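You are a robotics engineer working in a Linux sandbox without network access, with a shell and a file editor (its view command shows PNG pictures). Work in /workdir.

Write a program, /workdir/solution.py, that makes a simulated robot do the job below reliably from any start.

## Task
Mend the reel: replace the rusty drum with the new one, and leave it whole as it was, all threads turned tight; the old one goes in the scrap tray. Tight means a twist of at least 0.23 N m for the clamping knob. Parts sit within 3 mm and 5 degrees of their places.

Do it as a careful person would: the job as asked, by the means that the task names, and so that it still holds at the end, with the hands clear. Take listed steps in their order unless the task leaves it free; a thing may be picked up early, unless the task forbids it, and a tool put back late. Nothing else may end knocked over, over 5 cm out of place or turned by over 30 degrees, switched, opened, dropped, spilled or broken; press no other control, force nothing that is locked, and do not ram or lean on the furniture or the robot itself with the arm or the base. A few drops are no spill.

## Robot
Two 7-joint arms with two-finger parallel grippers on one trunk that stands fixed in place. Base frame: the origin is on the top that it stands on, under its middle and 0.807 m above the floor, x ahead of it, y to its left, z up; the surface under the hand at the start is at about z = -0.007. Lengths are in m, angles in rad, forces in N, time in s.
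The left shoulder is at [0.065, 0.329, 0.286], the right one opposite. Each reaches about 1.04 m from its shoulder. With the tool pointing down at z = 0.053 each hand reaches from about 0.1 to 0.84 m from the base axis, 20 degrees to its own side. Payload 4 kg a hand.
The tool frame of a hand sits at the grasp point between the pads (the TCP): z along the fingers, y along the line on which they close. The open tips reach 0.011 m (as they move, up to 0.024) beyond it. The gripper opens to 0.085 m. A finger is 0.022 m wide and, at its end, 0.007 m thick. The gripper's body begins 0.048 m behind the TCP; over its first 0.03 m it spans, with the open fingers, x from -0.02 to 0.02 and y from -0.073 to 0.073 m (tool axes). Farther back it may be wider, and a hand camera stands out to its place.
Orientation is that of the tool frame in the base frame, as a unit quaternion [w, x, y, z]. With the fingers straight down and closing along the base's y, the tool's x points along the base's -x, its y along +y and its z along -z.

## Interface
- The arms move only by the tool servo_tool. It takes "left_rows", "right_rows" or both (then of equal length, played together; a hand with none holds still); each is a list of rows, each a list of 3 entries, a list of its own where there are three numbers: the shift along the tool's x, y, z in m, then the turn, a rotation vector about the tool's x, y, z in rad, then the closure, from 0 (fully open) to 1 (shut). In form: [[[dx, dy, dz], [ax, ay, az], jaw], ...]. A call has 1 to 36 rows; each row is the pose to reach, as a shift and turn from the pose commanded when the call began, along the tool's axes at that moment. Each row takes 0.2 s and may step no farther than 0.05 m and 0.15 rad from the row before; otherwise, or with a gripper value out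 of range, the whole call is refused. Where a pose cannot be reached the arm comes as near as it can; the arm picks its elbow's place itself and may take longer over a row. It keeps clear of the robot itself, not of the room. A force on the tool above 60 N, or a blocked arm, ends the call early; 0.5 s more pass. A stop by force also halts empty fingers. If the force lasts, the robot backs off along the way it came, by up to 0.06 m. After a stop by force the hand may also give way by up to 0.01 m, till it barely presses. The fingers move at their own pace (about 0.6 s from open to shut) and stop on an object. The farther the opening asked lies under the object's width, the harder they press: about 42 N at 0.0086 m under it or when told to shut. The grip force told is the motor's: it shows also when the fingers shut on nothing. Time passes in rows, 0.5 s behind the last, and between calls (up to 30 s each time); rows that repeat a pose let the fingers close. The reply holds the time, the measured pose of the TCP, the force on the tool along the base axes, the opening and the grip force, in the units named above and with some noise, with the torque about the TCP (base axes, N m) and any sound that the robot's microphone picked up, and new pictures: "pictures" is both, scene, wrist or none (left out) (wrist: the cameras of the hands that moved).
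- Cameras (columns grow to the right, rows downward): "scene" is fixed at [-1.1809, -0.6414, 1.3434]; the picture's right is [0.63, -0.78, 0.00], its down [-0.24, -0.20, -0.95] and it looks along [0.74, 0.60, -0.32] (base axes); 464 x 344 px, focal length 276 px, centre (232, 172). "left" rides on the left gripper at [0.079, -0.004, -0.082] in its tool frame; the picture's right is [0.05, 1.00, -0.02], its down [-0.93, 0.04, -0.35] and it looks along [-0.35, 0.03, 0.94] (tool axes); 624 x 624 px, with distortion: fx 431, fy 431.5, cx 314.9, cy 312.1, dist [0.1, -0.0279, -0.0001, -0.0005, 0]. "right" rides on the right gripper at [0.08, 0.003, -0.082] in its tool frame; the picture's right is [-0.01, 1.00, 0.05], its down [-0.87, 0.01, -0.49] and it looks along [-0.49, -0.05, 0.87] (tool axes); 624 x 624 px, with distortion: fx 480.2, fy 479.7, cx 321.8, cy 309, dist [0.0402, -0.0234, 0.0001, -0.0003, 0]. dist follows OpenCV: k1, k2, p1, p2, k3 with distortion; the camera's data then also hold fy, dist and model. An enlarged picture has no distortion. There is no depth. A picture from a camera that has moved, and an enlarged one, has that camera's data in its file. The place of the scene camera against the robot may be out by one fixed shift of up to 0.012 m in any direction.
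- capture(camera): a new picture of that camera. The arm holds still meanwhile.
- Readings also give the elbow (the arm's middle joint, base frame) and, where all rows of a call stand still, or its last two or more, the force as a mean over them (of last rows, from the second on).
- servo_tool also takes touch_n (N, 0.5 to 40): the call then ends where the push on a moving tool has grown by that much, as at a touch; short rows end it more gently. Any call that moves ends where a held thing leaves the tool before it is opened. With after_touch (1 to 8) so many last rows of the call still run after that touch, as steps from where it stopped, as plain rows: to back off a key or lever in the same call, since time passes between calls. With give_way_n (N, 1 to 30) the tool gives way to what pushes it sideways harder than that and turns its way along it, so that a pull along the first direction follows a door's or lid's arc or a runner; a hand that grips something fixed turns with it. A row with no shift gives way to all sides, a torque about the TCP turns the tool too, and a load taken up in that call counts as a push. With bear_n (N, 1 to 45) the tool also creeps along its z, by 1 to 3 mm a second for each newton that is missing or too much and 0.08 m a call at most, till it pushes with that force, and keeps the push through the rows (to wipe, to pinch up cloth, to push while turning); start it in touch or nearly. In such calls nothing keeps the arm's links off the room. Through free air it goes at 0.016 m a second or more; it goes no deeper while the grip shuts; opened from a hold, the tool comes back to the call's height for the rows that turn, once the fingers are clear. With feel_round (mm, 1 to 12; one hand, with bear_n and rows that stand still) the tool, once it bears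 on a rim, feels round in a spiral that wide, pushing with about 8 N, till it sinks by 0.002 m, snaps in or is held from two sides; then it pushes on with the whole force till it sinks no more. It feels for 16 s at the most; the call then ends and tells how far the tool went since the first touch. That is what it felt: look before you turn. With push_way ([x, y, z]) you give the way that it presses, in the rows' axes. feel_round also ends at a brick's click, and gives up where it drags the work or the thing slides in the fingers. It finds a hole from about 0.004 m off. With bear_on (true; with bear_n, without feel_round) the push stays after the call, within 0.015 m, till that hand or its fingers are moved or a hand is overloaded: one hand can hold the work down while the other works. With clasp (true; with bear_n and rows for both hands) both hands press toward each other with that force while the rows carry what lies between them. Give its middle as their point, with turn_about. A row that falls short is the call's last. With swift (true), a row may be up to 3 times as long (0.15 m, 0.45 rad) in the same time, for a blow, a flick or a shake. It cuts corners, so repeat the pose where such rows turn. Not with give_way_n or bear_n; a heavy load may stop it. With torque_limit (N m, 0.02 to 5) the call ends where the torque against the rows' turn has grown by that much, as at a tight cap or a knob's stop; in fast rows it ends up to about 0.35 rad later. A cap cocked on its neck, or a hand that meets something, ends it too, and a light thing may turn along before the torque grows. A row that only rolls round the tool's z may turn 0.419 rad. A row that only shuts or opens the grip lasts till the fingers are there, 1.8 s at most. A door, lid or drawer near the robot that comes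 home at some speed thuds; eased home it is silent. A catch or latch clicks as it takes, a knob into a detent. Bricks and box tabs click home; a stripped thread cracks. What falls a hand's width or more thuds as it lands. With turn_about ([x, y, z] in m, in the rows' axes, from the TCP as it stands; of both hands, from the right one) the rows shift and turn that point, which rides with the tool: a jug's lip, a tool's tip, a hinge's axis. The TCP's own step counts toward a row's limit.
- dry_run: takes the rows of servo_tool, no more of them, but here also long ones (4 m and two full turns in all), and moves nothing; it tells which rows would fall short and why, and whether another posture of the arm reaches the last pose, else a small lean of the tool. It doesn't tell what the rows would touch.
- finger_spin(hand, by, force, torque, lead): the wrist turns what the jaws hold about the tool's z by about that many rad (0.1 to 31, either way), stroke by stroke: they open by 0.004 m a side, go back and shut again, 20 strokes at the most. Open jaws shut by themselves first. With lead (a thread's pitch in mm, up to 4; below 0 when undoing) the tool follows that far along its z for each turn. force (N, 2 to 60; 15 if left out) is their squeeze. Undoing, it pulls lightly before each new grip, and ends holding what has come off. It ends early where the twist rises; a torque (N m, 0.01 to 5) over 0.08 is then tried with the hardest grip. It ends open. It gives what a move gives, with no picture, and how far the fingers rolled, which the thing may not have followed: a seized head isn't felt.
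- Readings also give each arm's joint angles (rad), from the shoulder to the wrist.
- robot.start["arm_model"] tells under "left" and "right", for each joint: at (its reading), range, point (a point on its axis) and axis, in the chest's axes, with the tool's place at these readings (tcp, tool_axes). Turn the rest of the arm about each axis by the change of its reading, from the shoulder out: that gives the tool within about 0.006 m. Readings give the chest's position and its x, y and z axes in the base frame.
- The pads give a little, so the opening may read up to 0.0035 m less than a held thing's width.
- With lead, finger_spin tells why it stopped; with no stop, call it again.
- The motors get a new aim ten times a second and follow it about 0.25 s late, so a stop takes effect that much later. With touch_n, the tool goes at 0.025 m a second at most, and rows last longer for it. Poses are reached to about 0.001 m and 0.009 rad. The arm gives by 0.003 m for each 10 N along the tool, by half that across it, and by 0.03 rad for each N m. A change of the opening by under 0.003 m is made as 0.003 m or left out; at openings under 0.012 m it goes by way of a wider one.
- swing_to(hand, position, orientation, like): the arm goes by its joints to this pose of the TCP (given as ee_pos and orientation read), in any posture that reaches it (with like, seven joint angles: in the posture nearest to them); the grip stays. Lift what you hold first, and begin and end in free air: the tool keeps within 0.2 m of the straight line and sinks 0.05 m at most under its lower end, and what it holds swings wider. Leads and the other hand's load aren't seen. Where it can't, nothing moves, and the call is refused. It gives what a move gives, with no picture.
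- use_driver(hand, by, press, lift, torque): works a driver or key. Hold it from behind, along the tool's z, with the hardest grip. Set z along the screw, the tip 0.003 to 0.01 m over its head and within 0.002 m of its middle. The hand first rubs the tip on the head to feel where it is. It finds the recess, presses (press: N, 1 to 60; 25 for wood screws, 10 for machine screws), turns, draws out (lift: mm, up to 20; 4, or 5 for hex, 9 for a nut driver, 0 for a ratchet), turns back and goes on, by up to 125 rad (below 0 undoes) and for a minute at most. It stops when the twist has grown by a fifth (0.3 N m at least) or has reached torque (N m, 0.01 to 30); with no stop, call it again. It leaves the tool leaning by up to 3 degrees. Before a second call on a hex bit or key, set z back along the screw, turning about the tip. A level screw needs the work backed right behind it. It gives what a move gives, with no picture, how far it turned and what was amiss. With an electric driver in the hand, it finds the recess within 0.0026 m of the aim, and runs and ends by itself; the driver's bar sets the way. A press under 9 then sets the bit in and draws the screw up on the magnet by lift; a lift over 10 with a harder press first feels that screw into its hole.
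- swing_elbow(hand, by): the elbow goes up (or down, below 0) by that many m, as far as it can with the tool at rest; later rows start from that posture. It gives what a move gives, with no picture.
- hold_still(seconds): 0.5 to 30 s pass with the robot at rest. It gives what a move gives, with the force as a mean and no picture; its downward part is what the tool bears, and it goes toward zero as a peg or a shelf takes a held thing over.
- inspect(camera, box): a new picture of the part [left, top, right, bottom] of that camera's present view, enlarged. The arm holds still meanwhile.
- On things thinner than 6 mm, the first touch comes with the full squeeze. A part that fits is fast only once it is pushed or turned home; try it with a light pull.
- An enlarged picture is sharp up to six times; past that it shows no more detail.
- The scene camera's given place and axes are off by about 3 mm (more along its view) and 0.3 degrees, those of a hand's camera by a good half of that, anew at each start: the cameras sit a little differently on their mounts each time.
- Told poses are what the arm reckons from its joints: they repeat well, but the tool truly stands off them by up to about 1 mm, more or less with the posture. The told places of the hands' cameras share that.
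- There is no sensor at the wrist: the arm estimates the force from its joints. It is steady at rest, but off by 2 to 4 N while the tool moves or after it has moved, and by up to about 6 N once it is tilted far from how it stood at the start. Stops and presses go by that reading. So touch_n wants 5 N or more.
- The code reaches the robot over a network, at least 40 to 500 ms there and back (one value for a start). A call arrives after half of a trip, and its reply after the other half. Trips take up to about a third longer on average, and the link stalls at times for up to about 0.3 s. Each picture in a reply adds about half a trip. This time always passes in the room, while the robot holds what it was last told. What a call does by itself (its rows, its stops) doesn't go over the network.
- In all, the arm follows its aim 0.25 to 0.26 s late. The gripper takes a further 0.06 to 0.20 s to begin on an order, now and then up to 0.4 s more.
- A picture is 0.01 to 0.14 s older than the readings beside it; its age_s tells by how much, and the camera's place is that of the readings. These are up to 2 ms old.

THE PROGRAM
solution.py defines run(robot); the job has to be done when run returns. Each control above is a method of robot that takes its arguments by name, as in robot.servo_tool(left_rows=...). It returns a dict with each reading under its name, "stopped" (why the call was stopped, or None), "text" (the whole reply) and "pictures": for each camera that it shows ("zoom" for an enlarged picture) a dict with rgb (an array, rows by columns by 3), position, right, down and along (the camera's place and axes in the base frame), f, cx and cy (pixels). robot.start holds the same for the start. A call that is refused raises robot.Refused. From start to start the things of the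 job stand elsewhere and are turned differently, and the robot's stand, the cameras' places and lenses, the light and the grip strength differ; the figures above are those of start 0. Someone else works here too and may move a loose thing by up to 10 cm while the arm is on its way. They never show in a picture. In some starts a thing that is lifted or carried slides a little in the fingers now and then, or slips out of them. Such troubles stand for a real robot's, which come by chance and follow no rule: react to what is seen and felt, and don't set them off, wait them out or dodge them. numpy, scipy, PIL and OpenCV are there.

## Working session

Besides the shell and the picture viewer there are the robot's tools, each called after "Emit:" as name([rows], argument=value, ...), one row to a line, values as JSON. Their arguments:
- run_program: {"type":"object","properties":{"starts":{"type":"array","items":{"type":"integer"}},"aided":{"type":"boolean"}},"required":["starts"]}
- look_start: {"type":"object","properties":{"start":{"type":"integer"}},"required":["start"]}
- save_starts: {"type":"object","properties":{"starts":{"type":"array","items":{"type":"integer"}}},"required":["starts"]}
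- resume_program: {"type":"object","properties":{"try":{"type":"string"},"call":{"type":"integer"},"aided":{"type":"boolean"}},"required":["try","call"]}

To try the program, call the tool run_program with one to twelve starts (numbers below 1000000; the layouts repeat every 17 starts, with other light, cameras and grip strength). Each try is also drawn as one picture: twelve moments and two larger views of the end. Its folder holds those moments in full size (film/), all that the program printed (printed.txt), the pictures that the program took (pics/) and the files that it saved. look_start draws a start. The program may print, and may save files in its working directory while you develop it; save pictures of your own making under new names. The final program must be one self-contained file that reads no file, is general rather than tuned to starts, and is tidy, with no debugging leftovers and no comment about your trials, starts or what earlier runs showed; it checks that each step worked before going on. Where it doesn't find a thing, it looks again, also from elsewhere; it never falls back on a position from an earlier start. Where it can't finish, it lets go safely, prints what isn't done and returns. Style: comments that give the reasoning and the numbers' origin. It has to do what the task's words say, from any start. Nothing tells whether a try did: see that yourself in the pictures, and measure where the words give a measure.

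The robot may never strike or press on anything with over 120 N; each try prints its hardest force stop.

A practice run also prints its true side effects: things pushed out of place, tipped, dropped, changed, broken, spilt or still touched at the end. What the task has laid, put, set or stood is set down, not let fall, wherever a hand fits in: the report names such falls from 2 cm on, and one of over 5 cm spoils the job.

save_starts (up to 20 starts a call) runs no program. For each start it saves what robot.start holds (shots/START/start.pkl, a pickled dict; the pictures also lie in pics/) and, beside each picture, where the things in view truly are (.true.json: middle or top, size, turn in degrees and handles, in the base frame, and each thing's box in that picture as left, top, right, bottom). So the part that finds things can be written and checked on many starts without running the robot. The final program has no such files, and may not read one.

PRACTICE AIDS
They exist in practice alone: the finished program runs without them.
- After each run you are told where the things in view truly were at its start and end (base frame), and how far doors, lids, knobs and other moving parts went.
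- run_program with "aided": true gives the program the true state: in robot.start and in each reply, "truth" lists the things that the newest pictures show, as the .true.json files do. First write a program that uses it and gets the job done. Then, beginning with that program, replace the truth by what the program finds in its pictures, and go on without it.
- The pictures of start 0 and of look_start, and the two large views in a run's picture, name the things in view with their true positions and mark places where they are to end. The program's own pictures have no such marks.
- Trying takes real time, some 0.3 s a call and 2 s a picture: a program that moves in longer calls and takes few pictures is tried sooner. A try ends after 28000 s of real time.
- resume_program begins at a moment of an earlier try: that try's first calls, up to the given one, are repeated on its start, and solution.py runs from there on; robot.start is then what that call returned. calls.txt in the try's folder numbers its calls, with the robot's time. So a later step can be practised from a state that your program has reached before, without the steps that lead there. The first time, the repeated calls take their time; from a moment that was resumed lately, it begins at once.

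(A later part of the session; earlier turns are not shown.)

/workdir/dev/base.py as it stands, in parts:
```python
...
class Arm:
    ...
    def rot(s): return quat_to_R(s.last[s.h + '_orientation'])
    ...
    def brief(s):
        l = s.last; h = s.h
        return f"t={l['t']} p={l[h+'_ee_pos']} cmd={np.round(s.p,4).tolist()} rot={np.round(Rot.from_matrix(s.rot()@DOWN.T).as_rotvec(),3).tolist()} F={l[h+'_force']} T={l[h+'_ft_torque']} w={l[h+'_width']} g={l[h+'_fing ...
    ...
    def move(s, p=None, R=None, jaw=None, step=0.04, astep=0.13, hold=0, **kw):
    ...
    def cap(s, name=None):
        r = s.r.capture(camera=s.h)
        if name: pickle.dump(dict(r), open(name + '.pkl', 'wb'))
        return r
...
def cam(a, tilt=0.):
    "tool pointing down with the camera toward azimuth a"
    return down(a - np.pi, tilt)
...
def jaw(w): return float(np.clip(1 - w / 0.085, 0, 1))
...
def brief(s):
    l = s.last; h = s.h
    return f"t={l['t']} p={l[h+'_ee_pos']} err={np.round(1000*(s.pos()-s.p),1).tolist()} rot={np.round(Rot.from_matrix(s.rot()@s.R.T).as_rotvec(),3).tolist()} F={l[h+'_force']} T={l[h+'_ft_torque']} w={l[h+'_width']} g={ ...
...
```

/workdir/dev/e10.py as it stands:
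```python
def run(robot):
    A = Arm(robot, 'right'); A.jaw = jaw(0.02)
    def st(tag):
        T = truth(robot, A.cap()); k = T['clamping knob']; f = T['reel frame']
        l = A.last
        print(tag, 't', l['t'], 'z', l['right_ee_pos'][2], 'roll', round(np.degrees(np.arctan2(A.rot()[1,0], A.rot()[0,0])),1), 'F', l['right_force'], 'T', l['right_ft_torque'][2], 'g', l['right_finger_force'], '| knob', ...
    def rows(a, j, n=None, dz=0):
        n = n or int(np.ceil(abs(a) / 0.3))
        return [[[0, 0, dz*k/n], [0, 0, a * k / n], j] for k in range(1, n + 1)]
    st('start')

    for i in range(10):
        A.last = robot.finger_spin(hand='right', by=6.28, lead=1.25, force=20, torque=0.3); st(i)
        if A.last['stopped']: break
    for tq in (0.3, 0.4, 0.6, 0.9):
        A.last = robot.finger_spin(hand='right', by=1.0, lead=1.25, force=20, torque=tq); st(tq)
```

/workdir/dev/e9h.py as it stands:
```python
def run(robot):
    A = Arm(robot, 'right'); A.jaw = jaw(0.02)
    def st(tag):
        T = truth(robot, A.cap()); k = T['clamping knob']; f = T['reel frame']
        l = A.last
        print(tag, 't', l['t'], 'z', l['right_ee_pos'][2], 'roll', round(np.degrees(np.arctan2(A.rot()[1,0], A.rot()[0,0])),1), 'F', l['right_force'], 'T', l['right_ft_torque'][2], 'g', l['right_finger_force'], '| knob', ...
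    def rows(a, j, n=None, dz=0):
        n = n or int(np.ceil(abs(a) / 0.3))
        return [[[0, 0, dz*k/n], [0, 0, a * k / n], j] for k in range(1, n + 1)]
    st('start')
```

Emit:
resume_program(try="014_start1", call=358, aided=true)

```text
start 1: the program ran to its end; ended at 1137 s after 29 calls; force stops 0; side effects: none; picture: runs/016_start1/film.png
truly, at the start (base frame, m): reel frame middle [0.217, -0.054, 0.034], turned -111.0 degrees; new drum middle [0.355, -0.241, 0.015], turned 124.0 degrees; strap spool middle [0.217, -0.054, 0.035], turned -111.0 degrees; side plate middle [0.217, -0.054, 0.053], turned -111.0 degrees; clamping knob middle [0.217, -0.054, 0.063], turned 2.0 degrees; reel scrap top [0.281, 0.229, 0.004], turned -90.0 degrees; reel leaflet middle [0.633, -0.023, 0.267], turned -87.0 degrees; leaflet riser middle [0.615, -0.024, 0.067], turned -87.0 degrees; reel parts board middle [0.345, -0.311, 0.008], turned -106.0 degrees; label roll lid middle [0.67, -0.362, 0.094], turned to -0.0 degrees (shut 0.0, open 100.0); postage label printer middle [0.625, -0.363, 0.044], turned -88.0 degrees; scrap tray middle [0.281, 0.229, 0.014], turned -90.0 degrees; punch lever middle [0.635, 0.442, 0.283], turned to -0.0 degrees (shut 0.0, open 60.0)
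truly, at the end (base frame, m): reel frame middle [0.218, -0.057, 0.034], turned -46.0 degrees; strap spool middle [0.218, -0.057, 0.035], turned -44.0 degrees; side plate middle [0.218, -0.057, 0.053], turned -46.0 degrees; clamping knob middle [0.218, -0.057, 0.063], turned -174.0 degrees; rusty drum middle [0.281, 0.229, 0.011], turned -108.0 degrees; reel scrap top [0.281, 0.229, 0.004], turned -90.0 degrees; reel parts board middle [0.345, -0.311, 0.008], turned -106.0 degrees; scrap tray middle [0.281, 0.229, 0.014], turned -90.0 degrees; sticky tape middle [0.023, 0.201, 0.009], turned -107.0 degrees; leaflet riser middle [0.615, -0.024, 0.067], turned -87.0 degrees; reel leaflet middle [0.633, -0.023, 0.267], turned -87.0 degrees; punch waste drawer middle [0.54, 0.44, 0.012], slid to 0.0 (shut 0.0, open 0.118)
truly, parts that move: label roll lid turns from 0 (shut) to 100 (open) degrees: -0 at the start, -0 to -0 on the way, -0 at the end; punch lever turns from 0 (shut) to 60 (open) degrees: -0 at the start, -0 to -0 on the way, -0 at the end; punch waste drawer slides from 0 (shut) to 118 (open) mm: 0 at the start, 0 to 0 on the way, 0 at the end
start t 765.6 z 0.0914 roll 73.0 F [0.7, -2.1, 1.0] T 0.16 g 84.9 | knob [0.061, 0.078] 35.0 frame [0.218, -0.055] -107.0 ['taken']
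0 t 789.1 z 0.0903 roll -106.9 F [-0.5, -1.6, 0.9] T -0.13 g 0.1 | knob [0.06, 0.077] 36.0 frame [0.218, -0.055] -107.0 ['fingers rolled: 6.283', 'strokes: 3']
1 t 822.5 z 0.0898 roll -106.7 F [-0.3, -1.8, 1.6] T -0.03 g 0.2 | knob [0.059, 0.076] 36.0 frame [0.218, -0.055] -107.0 ['fingers rolled: 6.283', 'strokes: 3']
2 t 855.4 z 0.0884 roll -107.1 F [0.2, -1.5, -0.6] T -0.02 g 0.2 | knob [0.058, 0.075] 36.0 frame [0.218, -0.055] -108.0 ['fingers rolled: 6.283', 'strokes: 3']
3 t 890.0 z 0.0877 roll -106.6 F [-0.3, -3.1, 0.8] T -0.02 g 0.1 | knob [0.056, 0.074] 37.0 frame [0.218, -0.055] -108.0 ['fingers rolled: 6.283', 'strokes: 3']
4 t 922.8 z 0.087 roll -106.4 F [-0.1, 0.9, 1.8] T -0.07 g 0.0 | knob [0.055, 0.072] 37.0 frame [0.218, -0.054] -108.0 ['fingers rolled: 6.283', 'strokes: 3']
5 t 956.6 z 0.0859 roll -106.3 F [0.6, -1.1, 2.2] T -0.08 g 0.0 | knob [0.054, 0.072] 39.0 frame [0.217, -0.055] 155.0 ['fingers rolled: 6.283', 'strokes: 3']
6 t 990.1 z 0.0854 roll -106.8 F [0.8, -3.5, 0.9] T -0.15 g 0.1 | knob [0.054, 0.072] 50.0 frame [0.217, -0.057] 172.0 ['fingers rolled: 6.283', 'strokes: 3']
7 t 1022.4 z 0.0859 roll -106.5 F [0.0, -1.9, -0.9] T -0.16 g 0.1 | knob [0.054, 0.072] 51.0 frame [0.219, -0.057] 176.0 ['fingers rolled: 6.283', 'strokes: 3']
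8 t 1055.2 z 0.0858 roll -106.1 F [0.3, -2.6, -1.3] T -0.02 g 0.4 | knob [0.054, 0.072] 52.0 frame [0.217, -0.056] 178.0 ['fingers rolled: 6.283', 'strokes: 3']
9 t 1086.9 z 0.0859 roll -105.4 F [-1.3, -1.6, -0.1] T -0.16 g 0.1 | knob [0.054, 0.072] 52.0 frame [0.219, -0.055] -179.0 ['fingers rolled: 6.283', 'strokes: 3']
0.3 t 1101.1 z 0.0859 roll -101.9 F [2.2, 1.4, 0.6] T -0.23 g 0.0 | knob [0.054, 0.072] -4.0 frame [0.219, -0.056] 124.0 ['fingers rolled: 0.995', 'strokes: 2']
0.4 t 1115.5 z 0.0868 roll -98.1 F [-0.1, -0.8, -0.3] T -0.06 g 0.0 | knob [0.054, 0.072] -60.0 frame [0.217, -0.056] 68.0 ['fingers rolled: 0.995', 'strokes: 2']
0.6 t 1122.6 z 0.088 roll -155.4 F [-0.3, -2.7, 0.9] T -0.07 g 0.1 | knob [0.054, 0.072] -118.0 frame [0.219, -0.057] 10.0 ['fingers rolled: 0.995', 'strokes: 1']
0.9 t 1136.5 z 0.0885 roll -151.6 F [0.8, -3.1, 1.1] T -0.05 g 0.1 | knob [0.054, 0.072] -174.0 frame [0.218, -0.057] -46.0 ['fingers rolled: 0.995', 'strokes: 1']
```

```bash
cd /workdir && cp dev/e9h.py dev/e10.py && cat >> dev/e10.py <<'EOF'
    A.last = robot.servo_tool(right_rows=rows(-np.pi, jaw(0.046)))
    A.last = robot.servo_tool(right_rows=rows(0, 1, 2))
    A.last = robot.servo_tool(right_rows=rows(np.pi*1.25, 1, dz=0.0007)); st('a')
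    A.last = robot.servo_tool(right_rows=rows(0, jaw(0.046), 1) + rows(-np.pi*1.25, jaw(0.046), dz=0.002))
    A.last = robot.servo_tool(right_rows=rows(0, 1, 2))
    A.last = robot.servo_tool(right_rows=rows(0, 1, 8), bear_n=25); st('b')
    for i in range(36):
        A.last = robot.servo_tool(right_rows=rows(np.radians(6), 1, 2), bear_n=25); st(i)
EOF
sed -i "s/'t', l\['t'\], //" dev/e10.py; cat dev/base.py dev/e10.py > solution.py
```

```text
(no output)
```

Emit:
resume_program(try="016_start1", call=369, aided=true)

```text
start 1: the program ran to its end; ended at 1002 s after 81 calls; force stops 0; side effects: reel knob is still touched; picture: runs/017_start1/film.png
truly, at the start (base frame, m): reel frame middle [0.217, -0.054, 0.034], turned -111.0 degrees; new drum middle [0.355, -0.241, 0.015], turned 124.0 degrees; strap spool middle [0.217, -0.054, 0.035], turned -111.0 degrees; side plate middle [0.217, -0.054, 0.053], turned -111.0 degrees; clamping knob middle [0.217, -0.054, 0.063], turned 2.0 degrees; reel scrap top [0.281, 0.229, 0.004], turned -90.0 degrees; reel leaflet middle [0.633, -0.023, 0.267], turned -87.0 degrees; leaflet riser middle [0.615, -0.024, 0.067], turned -87.0 degrees; reel parts board middle [0.345, -0.311, 0.008], turned -106.0 degrees; label roll lid middle [0.67, -0.362, 0.094], turned to -0.0 degrees (shut 0.0, open 100.0); postage label printer middle [0.625, -0.363, 0.044], turned -88.0 degrees; scrap tray middle [0.281, 0.229, 0.014], turned -90.0 degrees; punch lever middle [0.635, 0.442, 0.283], turned to -0.0 degrees (shut 0.0, open 60.0)
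truly, at the end (base frame, m): reel frame middle [0.22, -0.051, 0.034], turned 101.0 degrees; strap spool middle [0.22, -0.052, 0.035], turned 101.0 degrees; side plate middle [0.221, -0.052, 0.053], turned 101.0 degrees; clamping knob middle [0.22, -0.051, 0.063], turned -29.0 degrees; rusty drum middle [0.281, 0.229, 0.011], turned -108.0 degrees; reel scrap top [0.281, 0.229, 0.004], turned -90.0 degrees; scrap tray middle [0.281, 0.229, 0.014], turned -90.0 degrees; reel parts board middle [0.345, -0.311, 0.008], turned -106.0 degrees; sticky tape middle [0.023, 0.201, 0.009], turned -107.0 degrees; leaflet riser middle [0.615, -0.024, 0.067], turned -87.0 degrees; reel leaflet middle [0.633, -0.023, 0.267], turned -87.0 degrees; punch waste drawer middle [0.54, 0.44, 0.012], slid to 0.0 (shut 0.0, open 0.118)
truly, parts that move: label roll lid turns from 0 (shut) to 100 (open) degrees: -0 at the start, -0 to -0 on the way, -0 at the end; punch lever turns from 0 (shut) to 60 (open) degrees: -0 at the start, -0 to -0 on the way, -0 at the end; punch waste drawer slides from 0 (shut) to 118 (open) mm: 0 at the start, 0 to 0 on the way, 0 at the end
.0, -1.6, 27.9] T 0.33 g 77.3 | knob [0.054, 0.072] 90.0 frame [0.22, -0.05] -145.0 []
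15 z 0.083 roll -21.3 F [1.1, -1.2, 28.9] T 0.25 g 76.3 | knob [0.054, 0.072] 85.0 frame [0.221, -0.05] -150.0 []
16 z 0.0827 roll -27.7 F [-0.1, -1.2, 24.3] T 0.37 g 70.7 | knob [0.054, 0.072] 83.0 frame [0.221, -0.05] -152.0 []
17 z 0.0825 roll -33.6 F [-0.8, -2.6, 26.2] T 0.45 g 70.2 | knob [0.054, 0.072] 77.0 frame [0.221, -0.05] -157.0 []
18 z 0.0824 roll -39.5 F [-0.6, -4.3, 26.7] T 0.31 g 69.7 | knob [0.054, 0.072] 72.0 frame [0.22, -0.051] -162.0 []
19 z 0.0822 roll -45.8 F [0.6, -2.5, 27.5] T 0.38 g 69.6 | knob [0.054, 0.072] 66.0 frame [0.22, -0.051] -167.0 []
20 z 0.082 roll -51.7 F [-1.1, -2.5, 24.7] T 0.26 g 69.5 | knob [0.054, 0.072] 60.0 frame [0.22, -0.051] -172.0 []
21 z 0.0818 roll -57.5 F [1.7, 0.5, 23.4] T 0.26 g 68.8 | knob [0.054, 0.072] 55.0 frame [0.22, -0.051] -178.0 []
22 z 0.0817 roll -63.7 F [-0.3, -0.9, 27.6] T 0.25 g 68.9 | knob [0.054, 0.072] 49.0 frame [0.22, -0.05] 177.0 []
23 z 0.0815 roll -69.6 F [2.3, -1.0, 20.5] T -0.01 g 68.6 | knob [0.054, 0.072] 43.0 frame [0.22, -0.051] 171.0 []
24 z 0.0813 roll -75.8 F [0.3, 0.3, 22.2] T 0.37 g 68.3 | knob [0.054, 0.072] 37.0 frame [0.22, -0.05] 165.0 []
25 z 0.0811 roll -81.9 F [-1.0, -1.3, 22.4] T 0.05 g 67.8 | knob [0.054, 0.072] 31.0 frame [0.22, -0.05] 159.0 []
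26 z 0.0809 roll -87.7 F [0.1, -2.3, 25.6] T 0.46 g 67.8 | knob [0.054, 0.072] 25.0 frame [0.221, -0.05] 154.0 []
27 z 0.0807 roll -93.8 F [-0.1, -2.2, 21.3] T 0.4 g 83.4 | knob [0.054, 0.072] 19.0 frame [0.221, -0.05] 148.0 []
28 z 0.0806 roll -99.9 F [4.7, -1.8, 22.2] T 0.25 g 83.4 | knob [0.054, 0.072] 13.0 frame [0.221, -0.05] 142.0 []
29 z 0.0802 roll -106.3 F [2.8, -3.3, 25.0] T 0.46 g 83.0 | knob [0.054, 0.072] 7.0 frame [0.221, -0.05] 136.0 []
30 z 0.08 roll -112.0 F [3.7, -1.9, 21.3] T 0.1 g 82.8 | knob [0.054, 0.072] 1.0 frame [0.221, -0.051] 130.0 []
31 z 0.08 roll -118.0 F [1.9, -3.1, 18.3] T 0.2 g 83.3 | knob [0.054, 0.072] -5.0 frame [0.221, -0.051] 124.0 []
32 z 0.0798 roll -123.9 F [0.1, -2.1, 28.1] T -0.05 g 83.2 | knob [0.054, 0.072] -11.0 frame [0.221, -0.051] 118.0 []
33 z 0.0796 roll -129.9 F [0.2, -0.3, 26.0] T 0.11 g 82.7 | knob [0.054, 0.072] -17.0 frame [0.221, -0.051] 112.0 []
34 z 0.0795 roll -136.0 F [-0.1, -0.6, 20.9] T 0.18 g 82.8 | knob [0.054, 0.072] -23.0 frame [0.221, -0.051] 107.0 []
35 z 0.0793 roll -141.7 F [0.0, -0.7, 28.6] T -0.21 g 82.8 | knob [0.054, 0.072] -29.0 frame [0.221, -0.051] 101.0 []
```

```bash
cd /workdir && head -22 runs/017_start1/printed.txt
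```

```text
start z 0.0872 roll -106.4 F [-0.3, 0.9, 1.7] T -0.07 g 0.1 | knob [0.055, 0.072] 37.0 frame [0.218, -0.054] -108.0 ['taken']
a z 0.0862 roll -151.4 F [-2.4, 1.9, -0.1] T -0.04 g 85.2 | knob [0.055, 0.072] 172.0 frame [0.218, -0.055] -109.0 []
b z 0.0847 roll 73.5 F [-0.6, -7.4, 24.0] T -0.1 g 82.9 | knob [0.054, 0.072] 172.0 frame [0.218, -0.055] -109.0 []
0 z 0.0845 roll 67.6 F [-1.6, -7.9, 23.0] T -0.11 g 83.0 | knob [0.054, 0.072] 166.0 frame [0.218, -0.054] -109.0 []
1 z 0.0844 roll 61.7 F [-1.2, -7.0, 21.8] T -0.15 g 83.2 | knob [0.054, 0.072] 161.0 frame [0.218, -0.054] -109.0 []
2 z 0.0844 roll 55.5 F [-2.4, -6.0, 26.7] T -0.07 g 83.5 | knob [0.054, 0.072] 155.0 frame [0.218, -0.053] -109.0 []
3 z 0.0846 roll 49.8 F [-2.2, -4.3, 24.7] T -0.01 g 82.9 | knob [0.054, 0.072] 149.0 frame [0.219, -0.053] -109.0 []
4 z 0.0845 roll 43.6 F [-1.5, -3.6, 22.4] T -0.16 g 82.8 | knob [0.054, 0.072] 143.0 frame [0.219, -0.051] -110.0 []
5 z 0.0845 roll 37.9 F [-3.0, -1.4, 25.5] T 0.08 g 82.8 | knob [0.054, 0.072] 137.0 frame [0.22, -0.051] -111.0 []
6 z 0.0843 roll 32.0 F [-1.2, -1.3, 25.5] T 0.1 g 82.5 | knob [0.054, 0.072] 132.0 frame [0.22, -0.05] -112.0 []
7 z 0.0842 roll 26.1 F [1.8, -1.7, 24.5] T -0.11 g 82.1 | knob [0.054, 0.072] 126.0 frame [0.22, -0.05] -115.0 []
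8 z 0.084 roll 20.0 F [0.6, -2.6, 26.9] T 0.24 g 81.5 | knob [0.054, 0.072] 121.0 frame [0.22, -0.05] -118.0 []
9 z 0.0838 roll 14.0 F [-0.1, -1.1, 21.7] T 0.39 g 80.9 | knob [0.054, 0.072] 116.0 frame [0.221, -0.05] -123.0 []
10 z 0.0836 roll 8.0 F [2.4, -3.2, 23.6] T 0.19 g 80.7 | knob [0.054, 0.072] 110.0 frame [0.22, -0.051] -127.0 []
11 z 0.0835 roll 2.3 F [1.5, -0.7, 24.5] T 0.44 g 80.1 | knob [0.054, 0.072] 105.0 frame [0.22, -0.05] -132.0 []
12 z 0.0832 roll -3.6 F [3.2, -1.5, 26.8] T 0.38 g 79.4 | knob [0.054, 0.072] 100.0 frame [0.221, -0.05] -136.0 []
13 z 0.0832 roll -9.6 F [1.8, -3.8, 25.3] T 0.34 g 78.1 | knob [0.054, 0.072] 95.0 frame [0.22, -0.05] -140.0 []
14 z 0.0831 roll -15.6 F [-1.0, -1.6, 27.9] T 0.33 g 77.3 | knob [0.054, 0.072] 90.0 frame [0.22, -0.05] -145.0 []
15 z 0.083 roll -21.3 F [1.1, -1.2, 28.9] T 0.25 g 76.3 | knob [0.054, 0.072] 85.0 frame [0.221, -0.05] -150.0 []
16 z 0.0827 roll -27.7 F [-0.1, -1.2, 24.3] T 0.37 g 70.7 | knob [0.054, 0.072] 83.0 frame [0.221, -0.05] -152.0 []
17 z 0.0825 roll -33.6 F [-0.8, -2.6, 26.2] T 0.45 g 70.2 | knob [0.054, 0.072] 77.0 frame [0.221, -0.05] -157.0 []
18 z 0.0824 roll -39.5 F [-0.6, -4.3, 26.7] T 0.31 g 69.7 | knob [0.054, 0.072] 72.0 frame [0.22, -0.051] -162.0 []
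```

```bash
cd /workdir && cp dev/e9h.py dev/e10.py && cat >> dev/e10.py <<'EOF'
    A.last = robot.servo_tool(right_rows=rows(-np.pi, jaw(0.046)))
    A.last = robot.servo_tool(right_rows=rows(0, 1, 2))
    A.last = robot.servo_tool(right_rows=rows(np.pi*1.25, 1, dz=0.0007)); st('a')
    A.last = robot.servo_tool(right_rows=rows(0, jaw(0.046), 1) + rows(-np.pi*0.5, jaw(0.046), dz=0.002))
    L = Arm(robot, 'left'); a = np.radians(71); u = np.array([np.cos(a), np.sin(a), 0])
    R = cam(a, -0.72); p = np.array([0.218, -0.055, 0.058]) + 0.075 * u
    L.move(p - 0.08 * R[:, 2] + [0, 0, 0.05], R, jaw(0.066)); L.move(p - 0.05 * R[:, 2]); L.move(p, step=0.005, touch_n=10); L.move(jaw=jaw(0.043), hold=2); print(L.brief()); L.cap()
    robot.inspect(camera='scene', box=[210, 120, 310, 200])
    A.last = robot.servo_tool(right_rows=rows(0, 1, 2)); st('b')
    A.last = robot.servo_tool(right_rows=rows(np.radians(18), 1, 2))
    for i in range(28):
        A.last = robot.servo_tool(right_rows=rows(np.radians(3), 1, 2)); st(i)
EOF
cat dev/base.py dev/e10.py > solution.py
```

```text
(no output)
```

Emit:
resume_program(try="016_start1", call=369, aided=true)

```text
start 1: the program ran to its end; ended at 999 s after 71 calls; force stops 0; side effects: reel plate is still touched; reel knob is still touched; picture: runs/018_start1/film.png
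truly, at the start (base frame, m): reel frame middle [0.217, -0.054, 0.034], turned -111.0 degrees; new drum middle [0.355, -0.241, 0.015], turned 124.0 degrees; strap spool middle [0.217, -0.054, 0.035], turned -111.0 degrees; side plate middle [0.217, -0.054, 0.053], turned -111.0 degrees; clamping knob middle [0.217, -0.054, 0.063], turned 2.0 degrees; reel scrap top [0.281, 0.229, 0.004], turned -90.0 degrees; reel leaflet middle [0.633, -0.023, 0.267], turned -87.0 degrees; leaflet riser middle [0.615, -0.024, 0.067], turned -87.0 degrees; reel parts board middle [0.345, -0.311, 0.008], turned -106.0 degrees; label roll lid middle [0.67, -0.362, 0.094], turned to -0.0 degrees (shut 0.0, open 100.0); postage label printer middle [0.625, -0.363, 0.044], turned -88.0 degrees; scrap tray middle [0.281, 0.229, 0.014], turned -90.0 degrees; punch lever middle [0.635, 0.442, 0.283], turned to -0.0 degrees (shut 0.0, open 60.0)
truly, at the end (base frame, m): reel frame middle [0.216, -0.055, 0.034], turned -112.0 degrees; strap spool middle [0.216, -0.055, 0.035], turned -111.0 degrees; side plate middle [0.216, -0.055, 0.053], turned -112.0 degrees; clamping knob middle [0.216, -0.055, 0.063], turned 87.0 degrees; rusty drum middle [0.281, 0.229, 0.011], turned -108.0 degrees; reel scrap top [0.281, 0.229, 0.004], turned -90.0 degrees; alkaline battery middle [0.084, -0.156, 0.025], turned -169.0 degrees; scrap tray middle [0.281, 0.229, 0.014], turned -90.0 degrees; sticky tape middle [0.023, 0.201, 0.009], turned -107.0 degrees; reel parts board middle [0.345, -0.311, 0.008], turned -106.0 degrees; leaflet riser middle [0.615, -0.024, 0.067], turned -87.0 degrees; reel leaflet middle [0.633, -0.023, 0.267], turned -87.0 degrees
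truly, parts that move: label roll lid turns from 0 (shut) to 100 (open) degrees: -0 at the start, -0 to -0 on the way, -0 at the end; punch lever turns from 0 (shut) to 60 (open) degrees: -0 at the start, -0 to -0 on the way, -0 at the end; punch waste drawer slides from 0 (shut) to 118 (open) mm: 0 at the start, 0 to 0 on the way, 0 at the end
67.0 z 0.0844 roll -105.8 F [-3.1, -2.1, 6.3] T 0.34 g 85.0 | knob [0.054, 0.072] 130.0 frame [0.217, -0.055] -110.0 []
9 t 968.7 z 0.0843 roll -108.7 F [1.1, 0.3, 2.8] T 0.34 g 84.9 | knob [0.054, 0.072] 127.0 frame [0.217, -0.055] -110.0 []
10 t 970.4 z 0.0843 roll -111.8 F [0.3, -0.7, -0.5] T 0.33 g 85.1 | knob [0.054, 0.072] 125.0 frame [0.217, -0.055] -110.0 []
11 t 972.1 z 0.0843 roll -114.3 F [-0.8, -0.9, 0.8] T 0.67 g 84.5 | knob [0.054, 0.072] 122.0 frame [0.217, -0.055] -110.0 []
12 t 973.7 z 0.0842 roll -117.4 F [-2.0, -0.9, 0.4] T 0.27 g 84.9 | knob [0.054, 0.072] 120.0 frame [0.217, -0.055] -110.0 []
13 t 975.5 z 0.0842 roll -120.5 F [0.8, -2.0, 2.0] T 0.46 g 84.6 | knob [0.054, 0.072] 117.0 frame [0.217, -0.055] -110.0 []
14 t 977.2 z 0.0841 roll -123.2 F [-1.1, -0.9, 0.7] T 0.41 g 84.8 | knob [0.054, 0.072] 116.0 frame [0.217, -0.055] -110.0 []
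15 t 978.9 z 0.0841 roll -126.3 F [0.0, -1.2, -0.3] T 0.45 g 85.0 | knob [0.054, 0.072] 115.0 frame [0.217, -0.055] -110.0 []
16 t 980.5 z 0.0841 roll -129.7 F [-2.0, -1.4, 2.0] T 0.39 g 84.3 | knob [0.054, 0.072] 115.0 frame [0.217, -0.055] -110.0 []
17 t 982.1 z 0.0841 roll -132.4 F [-1.8, -1.9, 2.5] T 0.53 g 85.3 | knob [0.054, 0.072] 114.0 frame [0.217, -0.055] -111.0 []
18 t 983.7 z 0.0841 roll -135.1 F [-0.6, 1.0, 1.2] T 0.9 g 85.0 | knob [0.054, 0.072] 111.0 frame [0.217, -0.055] -111.0 []
19 t 985.4 z 0.0841 roll -137.9 F [-3.0, -0.1, 2.9] T 0.58 g 84.7 | knob [0.054, 0.072] 109.0 frame [0.217, -0.055] -111.0 []
20 t 987.0 z 0.0841 roll -141.0 F [-2.1, 0.2, 0.5] T 1.07 g 84.3 | knob [0.054, 0.072] 106.0 frame [0.217, -0.055] -111.0 []
21 t 988.6 z 0.0841 roll -143.6 F [-4.5, -1.3, 3.1] T 0.91 g 84.6 | knob [0.054, 0.072] 104.0 frame [0.217, -0.055] -111.0 []
22 t 990.2 z 0.0841 roll -146.5 F [-2.8, -2.8, 3.4] T 0.8 g 84.8 | knob [0.054, 0.072] 101.0 frame [0.217, -0.055] -111.0 []
23 t 991.9 z 0.0841 roll -149.7 F [-2.7, -2.6, 6.1] T 0.84 g 84.7 | knob [0.054, 0.072] 98.0 frame [0.216, -0.054] -111.0 []
24 t 993.5 z 0.0841 roll -152.6 F [-3.1, -2.3, 8.0] T 0.87 g 84.6 | knob [0.054, 0.072] 96.0 frame [0.216, -0.055] -111.0 []
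25 t 995.1 z 0.0841 roll -155.4 F [-1.3, -0.4, 3.0] T 0.64 g 84.8 | knob [0.054, 0.072] 93.0 frame [0.216, -0.055] -111.0 []
26 t 996.7 z 0.0841 roll -158.6 F [-4.4, -2.8, 2.5] T 1.02 g 84.9 | knob [0.054, 0.072] 90.0 frame [0.216, -0.055] -112.0 []
27 t 998.4 z 0.0838 roll -161.5 F [-3.5, 0.5, 6.6] T 0.69 g 84.5 | knob [0.054, 0.072] 88.0 frame [0.216, -0.055] -112.0 []
```

```bash
cd /workdir && head -14 runs/018_start1/printed.txt
```

```text
start t 923.1 z 0.0872 roll -106.4 F [-0.3, 0.9, 1.7] T -0.07 g 0.1 | knob [0.055, 0.072] 37.0 frame [0.218, -0.054] -108.0 ['taken']
a t 933.2 z 0.0858 roll -151.5 F [-1.5, 3.0, -1.3] T -0.12 g 84.7 | knob [0.054, 0.072] 172.0 frame [0.218, -0.055] -109.0 []
t=948.6 p=[0.2436, 0.016, 0.0582] err=[1.2, 0.1, 0.2] rot=[0.002, 0.001, -0.003] F=[2.2, 0.2, 2.5] T=[0.46, 0.12, -0.55] w=0.0476 g=50.3 q37=0.024,-0.026 
b t 951.0 z 0.0846 roll -61.6 F [-1.1, 0.0, 1.4] T 0.0 g 84.5 | knob [0.055, 0.072] 172.0 frame [0.219, -0.055] -109.0 []
0 t 953.8 z 0.0846 roll -82.1 F [-2.8, -2.8, 4.5] T -0.17 g 84.9 | knob [0.054, 0.072] 152.0 frame [0.219, -0.055] -109.0 []
1 t 955.5 z 0.0845 roll -85.2 F [-1.6, -1.3, 4.9] T 0.08 g 84.5 | knob [0.054, 0.072] 149.0 frame [0.218, -0.055] -109.0 []
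2 t 957.1 z 0.0845 roll -88.1 F [1.3, -0.8, 1.4] T 0.09 g 84.6 | knob [0.054, 0.072] 146.0 frame [0.218, -0.055] -109.0 []
3 t 958.7 z 0.0844 roll -91.3 F [-3.6, -3.1, 5.9] T 0.07 g 84.8 | knob [0.054, 0.072] 143.0 frame [0.218, -0.055] -109.0 []
4 t 960.3 z 0.0844 roll -93.9 F [0.6, -1.2, 0.5] T 0.21 g 84.9 | knob [0.054, 0.072] 141.0 frame [0.218, -0.055] -109.0 []
5 t 961.9 z 0.0844 roll -96.9 F [1.1, -2.0, -1.2] T 0.14 g 85.1 | knob [0.054, 0.072] 138.0 frame [0.218, -0.055] -110.0 []
6 t 963.6 z 0.0844 roll -99.8 F [-0.6, -1.1, 0.3] T 0.33 g 84.8 | knob [0.054, 0.072] 135.0 frame [0.218, -0.055] -110.0 []
7 t 965.2 z 0.0844 roll -102.8 F [0.9, -2.3, -0.7] T 0.07 g 85.0 | knob [0.054, 0.072] 133.0 frame [0.218, -0.055] -110.0 []
8 t 967.0 z 0.0844 roll -105.8 F [-3.1, -2.1, 6.3] T 0.34 g 85.0 | knob [0.054, 0.072] 130.0 frame [0.217, -0.055] -110.0 []
9 t 968.7 z 0.0843 roll -108.7 F [1.1, 0.3, 2.8] T 0.34 g 84.9 | knob [0.054, 0.072] 127.0 frame [0.217, -0.055] -110.0 []
```

```bash
cd /workdir && cp dev/e9h.py dev/e10.py && cat >> dev/e10.py <<'EOF'
    def regrip(a):
        A.last = robot.servo_tool(right_rows=rows(0, jaw(0.046), 1) + rows(a, jaw(0.046)))
        A.last = robot.servo_tool(right_rows=rows(0, 1, 2))
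    A.last = robot.servo_tool(right_rows=rows(-1.4, 1)); st('loose')
    for lim, n in ((0.3, 36), (0.3, 14), (0.4, 36), (0.4, 14), (0.5, 36)):
        A.last = robot.servo_tool(right_rows=rows(1.4, 1, n), torque_limit=lim); A.last['text'] = A.last['text'].replace('the commanded pose is now the measured one', '').replace('the torque grew by the amount asked', '');  st((lim, n))
        back = np.arctan2(A.rot()[1,0], A.rot()[0,0]) - np.radians(-81)
        A.last = robot.servo_tool(right_rows=rows(back, 1))
    for tq in (0.3, 0.4):
        A.last = robot.finger_spin(hand='right', by=1.4, lead=1.25, force=40, torque=tq); st(('spin', tq))
    A.last = robot.servo_tool(right_rows=rows(0, 1, 2))
    regrip(-np.pi/4)
    for i in range(12):
        A.last = robot.servo_tool(right_rows=rows(np.radians(10), 1, 4)); st(i)
EOF
cat dev/base.py dev/e10.py > solution.py; tail -1 runs/018_start1/calls.txt
```

```text
440 998.6 s capture
```

Emit:
resume_program(try="018_start1", call=440, aided=true)

```text
start 1: the program ran to its end; ended at 1083 s after 49 calls; force stops 0; side effects: reel plate is still touched; reel knob is still touched; picture: runs/019_start1/film.png
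truly, at the start (base frame, m): reel frame middle [0.217, -0.054, 0.034], turned -111.0 degrees; new drum middle [0.355, -0.241, 0.015], turned 124.0 degrees; strap spool middle [0.217, -0.054, 0.035], turned -111.0 degrees; side plate middle [0.217, -0.054, 0.053], turned -111.0 degrees; clamping knob middle [0.217, -0.054, 0.063], turned 2.0 degrees; reel scrap top [0.281, 0.229, 0.004], turned -90.0 degrees; reel leaflet middle [0.633, -0.023, 0.267], turned -87.0 degrees; leaflet riser middle [0.615, -0.024, 0.067], turned -87.0 degrees; reel parts board middle [0.345, -0.311, 0.008], turned -106.0 degrees; label roll lid middle [0.67, -0.362, 0.094], turned to -0.0 degrees (shut 0.0, open 100.0); postage label printer middle [0.625, -0.363, 0.044], turned -88.0 degrees; scrap tray middle [0.281, 0.229, 0.014], turned -90.0 degrees; punch lever middle [0.635, 0.442, 0.283], turned to -0.0 degrees (shut 0.0, open 60.0)
truly, at the end (base frame, m): reel frame middle [0.212, -0.053, 0.034], turned -116.0 degrees; strap spool middle [0.212, -0.053, 0.035], turned -116.0 degrees; side plate middle [0.212, -0.052, 0.053], turned -116.0 degrees; clamping knob middle [0.212, -0.053, 0.063], turned 31.0 degrees; rusty drum middle [0.281, 0.229, 0.011], turned -108.0 degrees; reel scrap top [0.281, 0.229, 0.004], turned -90.0 degrees; scrap tray middle [0.281, 0.229, 0.014], turned -90.0 degrees; sticky tape middle [0.023, 0.201, 0.009], turned -107.0 degrees; reel parts board middle [0.345, -0.311, 0.008], turned -106.0 degrees; leaflet riser middle [0.615, -0.024, 0.067], turned -87.0 degrees; reel leaflet middle [0.633, -0.023, 0.267], turned -87.0 degrees
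truly, parts that move: label roll lid turns from 0 (shut) to 100 (open) degrees: -0 at the start, -0 to -0 on the way, -0 at the end; punch lever turns from 0 (shut) to 60 (open) degrees: -0 at the start, -0 to -0 on the way, -0 at the end; punch waste drawer slides from 0 (shut) to 118 (open) mm: 0 at the start, 0 to 0 on the way, 0 at the end
132.0 frame [0.217, -0.055] -111.0 ['stopped in row 7 (right hand): ; ']
(0.5, 36) t 1025.9 z 0.0841 roll -114.5 F [-0.5, 2.3, 0.4] T -0.23 g 84.8 | knob [0.054, 0.072] 133.0 frame [0.215, -0.054] -112.0 ['stopped in row 17 (right hand): ; ']
('spin', 0.3) t 1040.5 z 0.0842 roll -112.6 F [0.2, -2.8, 0.9] T 0.04 g 0.1 | knob [0.054, 0.072] 134.0 frame [0.215, -0.054] -112.0 ['fingers rolled: 0.367', 'strokes: 2', 'stopped: the twist at the wrist rose to the torque asked for']
('spin', 0.4) t 1053.3 z 0.0843 roll -117.5 F [-0.3, -1.7, 1.5] T -0.08 g 0.3 | knob [0.054, 0.072] 128.0 frame [0.216, -0.054] -112.0 ['fingers rolled: 0.017', 'strokes: 2', 'stopped: the twist at the wrist rose to the torque asked for']
0 t 1060.7 z 0.0842 roll -81.1 F [0.0, -0.5, 3.1] T 0.62 g 84.7 | knob [0.054, 0.072] 121.0 frame [0.215, -0.055] -113.0 []
1 t 1062.9 z 0.0841 roll -91.0 F [-2.7, 1.6, 0.5] T 0.69 g 85.2 | knob [0.054, 0.072] 111.0 frame [0.215, -0.054] -113.0 []
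2 t 1065.0 z 0.0841 roll -100.4 F [-3.4, 1.7, 3.2] T 0.91 g 84.4 | knob [0.054, 0.072] 102.0 frame [0.214, -0.054] -113.0 []
3 t 1067.0 z 0.0839 roll -110.2 F [-3.5, 0.6, 1.4] T 0.81 g 84.4 | knob [0.054, 0.072] 93.0 frame [0.213, -0.054] -114.0 []
4 t 1069.0 z 0.0839 roll -120.0 F [-5.2, -0.7, 1.9] T 1.36 g 84.9 | knob [0.054, 0.072] 83.0 frame [0.213, -0.054] -114.0 []
5 t 1071.0 z 0.0839 roll -129.7 F [-3.8, 0.0, 1.3] T 1.11 g 85.0 | knob [0.054, 0.072] 74.0 frame [0.212, -0.053] -115.0 []
6 t 1073.0 z 0.0838 roll -139.3 F [-4.9, -0.1, 0.4] T 1.62 g 84.6 | knob [0.054, 0.072] 64.0 frame [0.213, -0.053] -115.0 []
7 t 1075.1 z 0.0838 roll -149.2 F [-4.0, 2.8, -0.4] T 1.67 g 84.9 | knob [0.054, 0.072] 55.0 frame [0.212, -0.053] -115.0 []
8 t 1077.1 z 0.084 roll -158.7 F [-4.5, -2.1, 3.2] T 1.82 g 84.6 | knob [0.054, 0.072] 46.0 frame [0.212, -0.053] -116.0 []
9 t 1079.1 z 0.0839 roll -168.5 F [-5.9, -0.6, 5.6] T 1.65 g 84.7 | knob [0.054, 0.072] 37.0 frame [0.211, -0.053] -116.0 []
10 t 1081.1 z 0.0839 roll -175.5 F [-3.4, -0.1, -2.0] T 1.99 g 85.2 | knob [0.054, 0.072] 32.0 frame [0.211, -0.053] -117.0 ["right hand out of reach, approached as far as the arm can: row 4 (row 4: the arm would meet the robot's body; short by 0.0 m and 0.052 rad)"]
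11 t 1082.8 z 0.0839 roll -177.0 F [-3.6, -0.9, -2.3] T 1.27 g 84.9 | knob [0.054, 0.072] 31.0 frame [0.212, -0.053] -116.0 ["right hand out of reach, approached as far as the arm can: row 2 (row 2: the arm would meet the robot's body; short by 0.0 m and 0.087 rad)"]
```

```bash
cd /workdir && head -4 runs/019_start1/printed.txt
```

```text
start t 998.6 z 0.084 roll -161.7 F [-4.3, -3.4, 7.4] T 0.79 g 84.3 | knob [0.054, 0.072] 87.0 frame [0.216, -0.055] -112.0 ['taken']
loose t 1001.0 z 0.0841 roll -83.1 F [0.2, -0.3, -0.3] T -0.18 g 84.9 | knob [0.054, 0.072] 165.0 frame [0.218, -0.055] -110.0 []
(0.3, 36) t 1004.4 z 0.0841 roll -98.9 F [-0.3, -0.2, 2.4] T -0.07 g 85.2 | knob [0.054, 0.072] 149.0 frame [0.218, -0.055] -110.0 ['stopped in row 8 (right hand): ; ']
(0.3, 14) t 1007.9 z 0.0841 roll -104.1 F [1.3, -2.5, 1.9] T -0.11 g 85.0 | knob [0.054, 0.072] 144.0 frame [0.218, -0.055] -110.0 ['stopped in row 6 (right hand): ; ']
```

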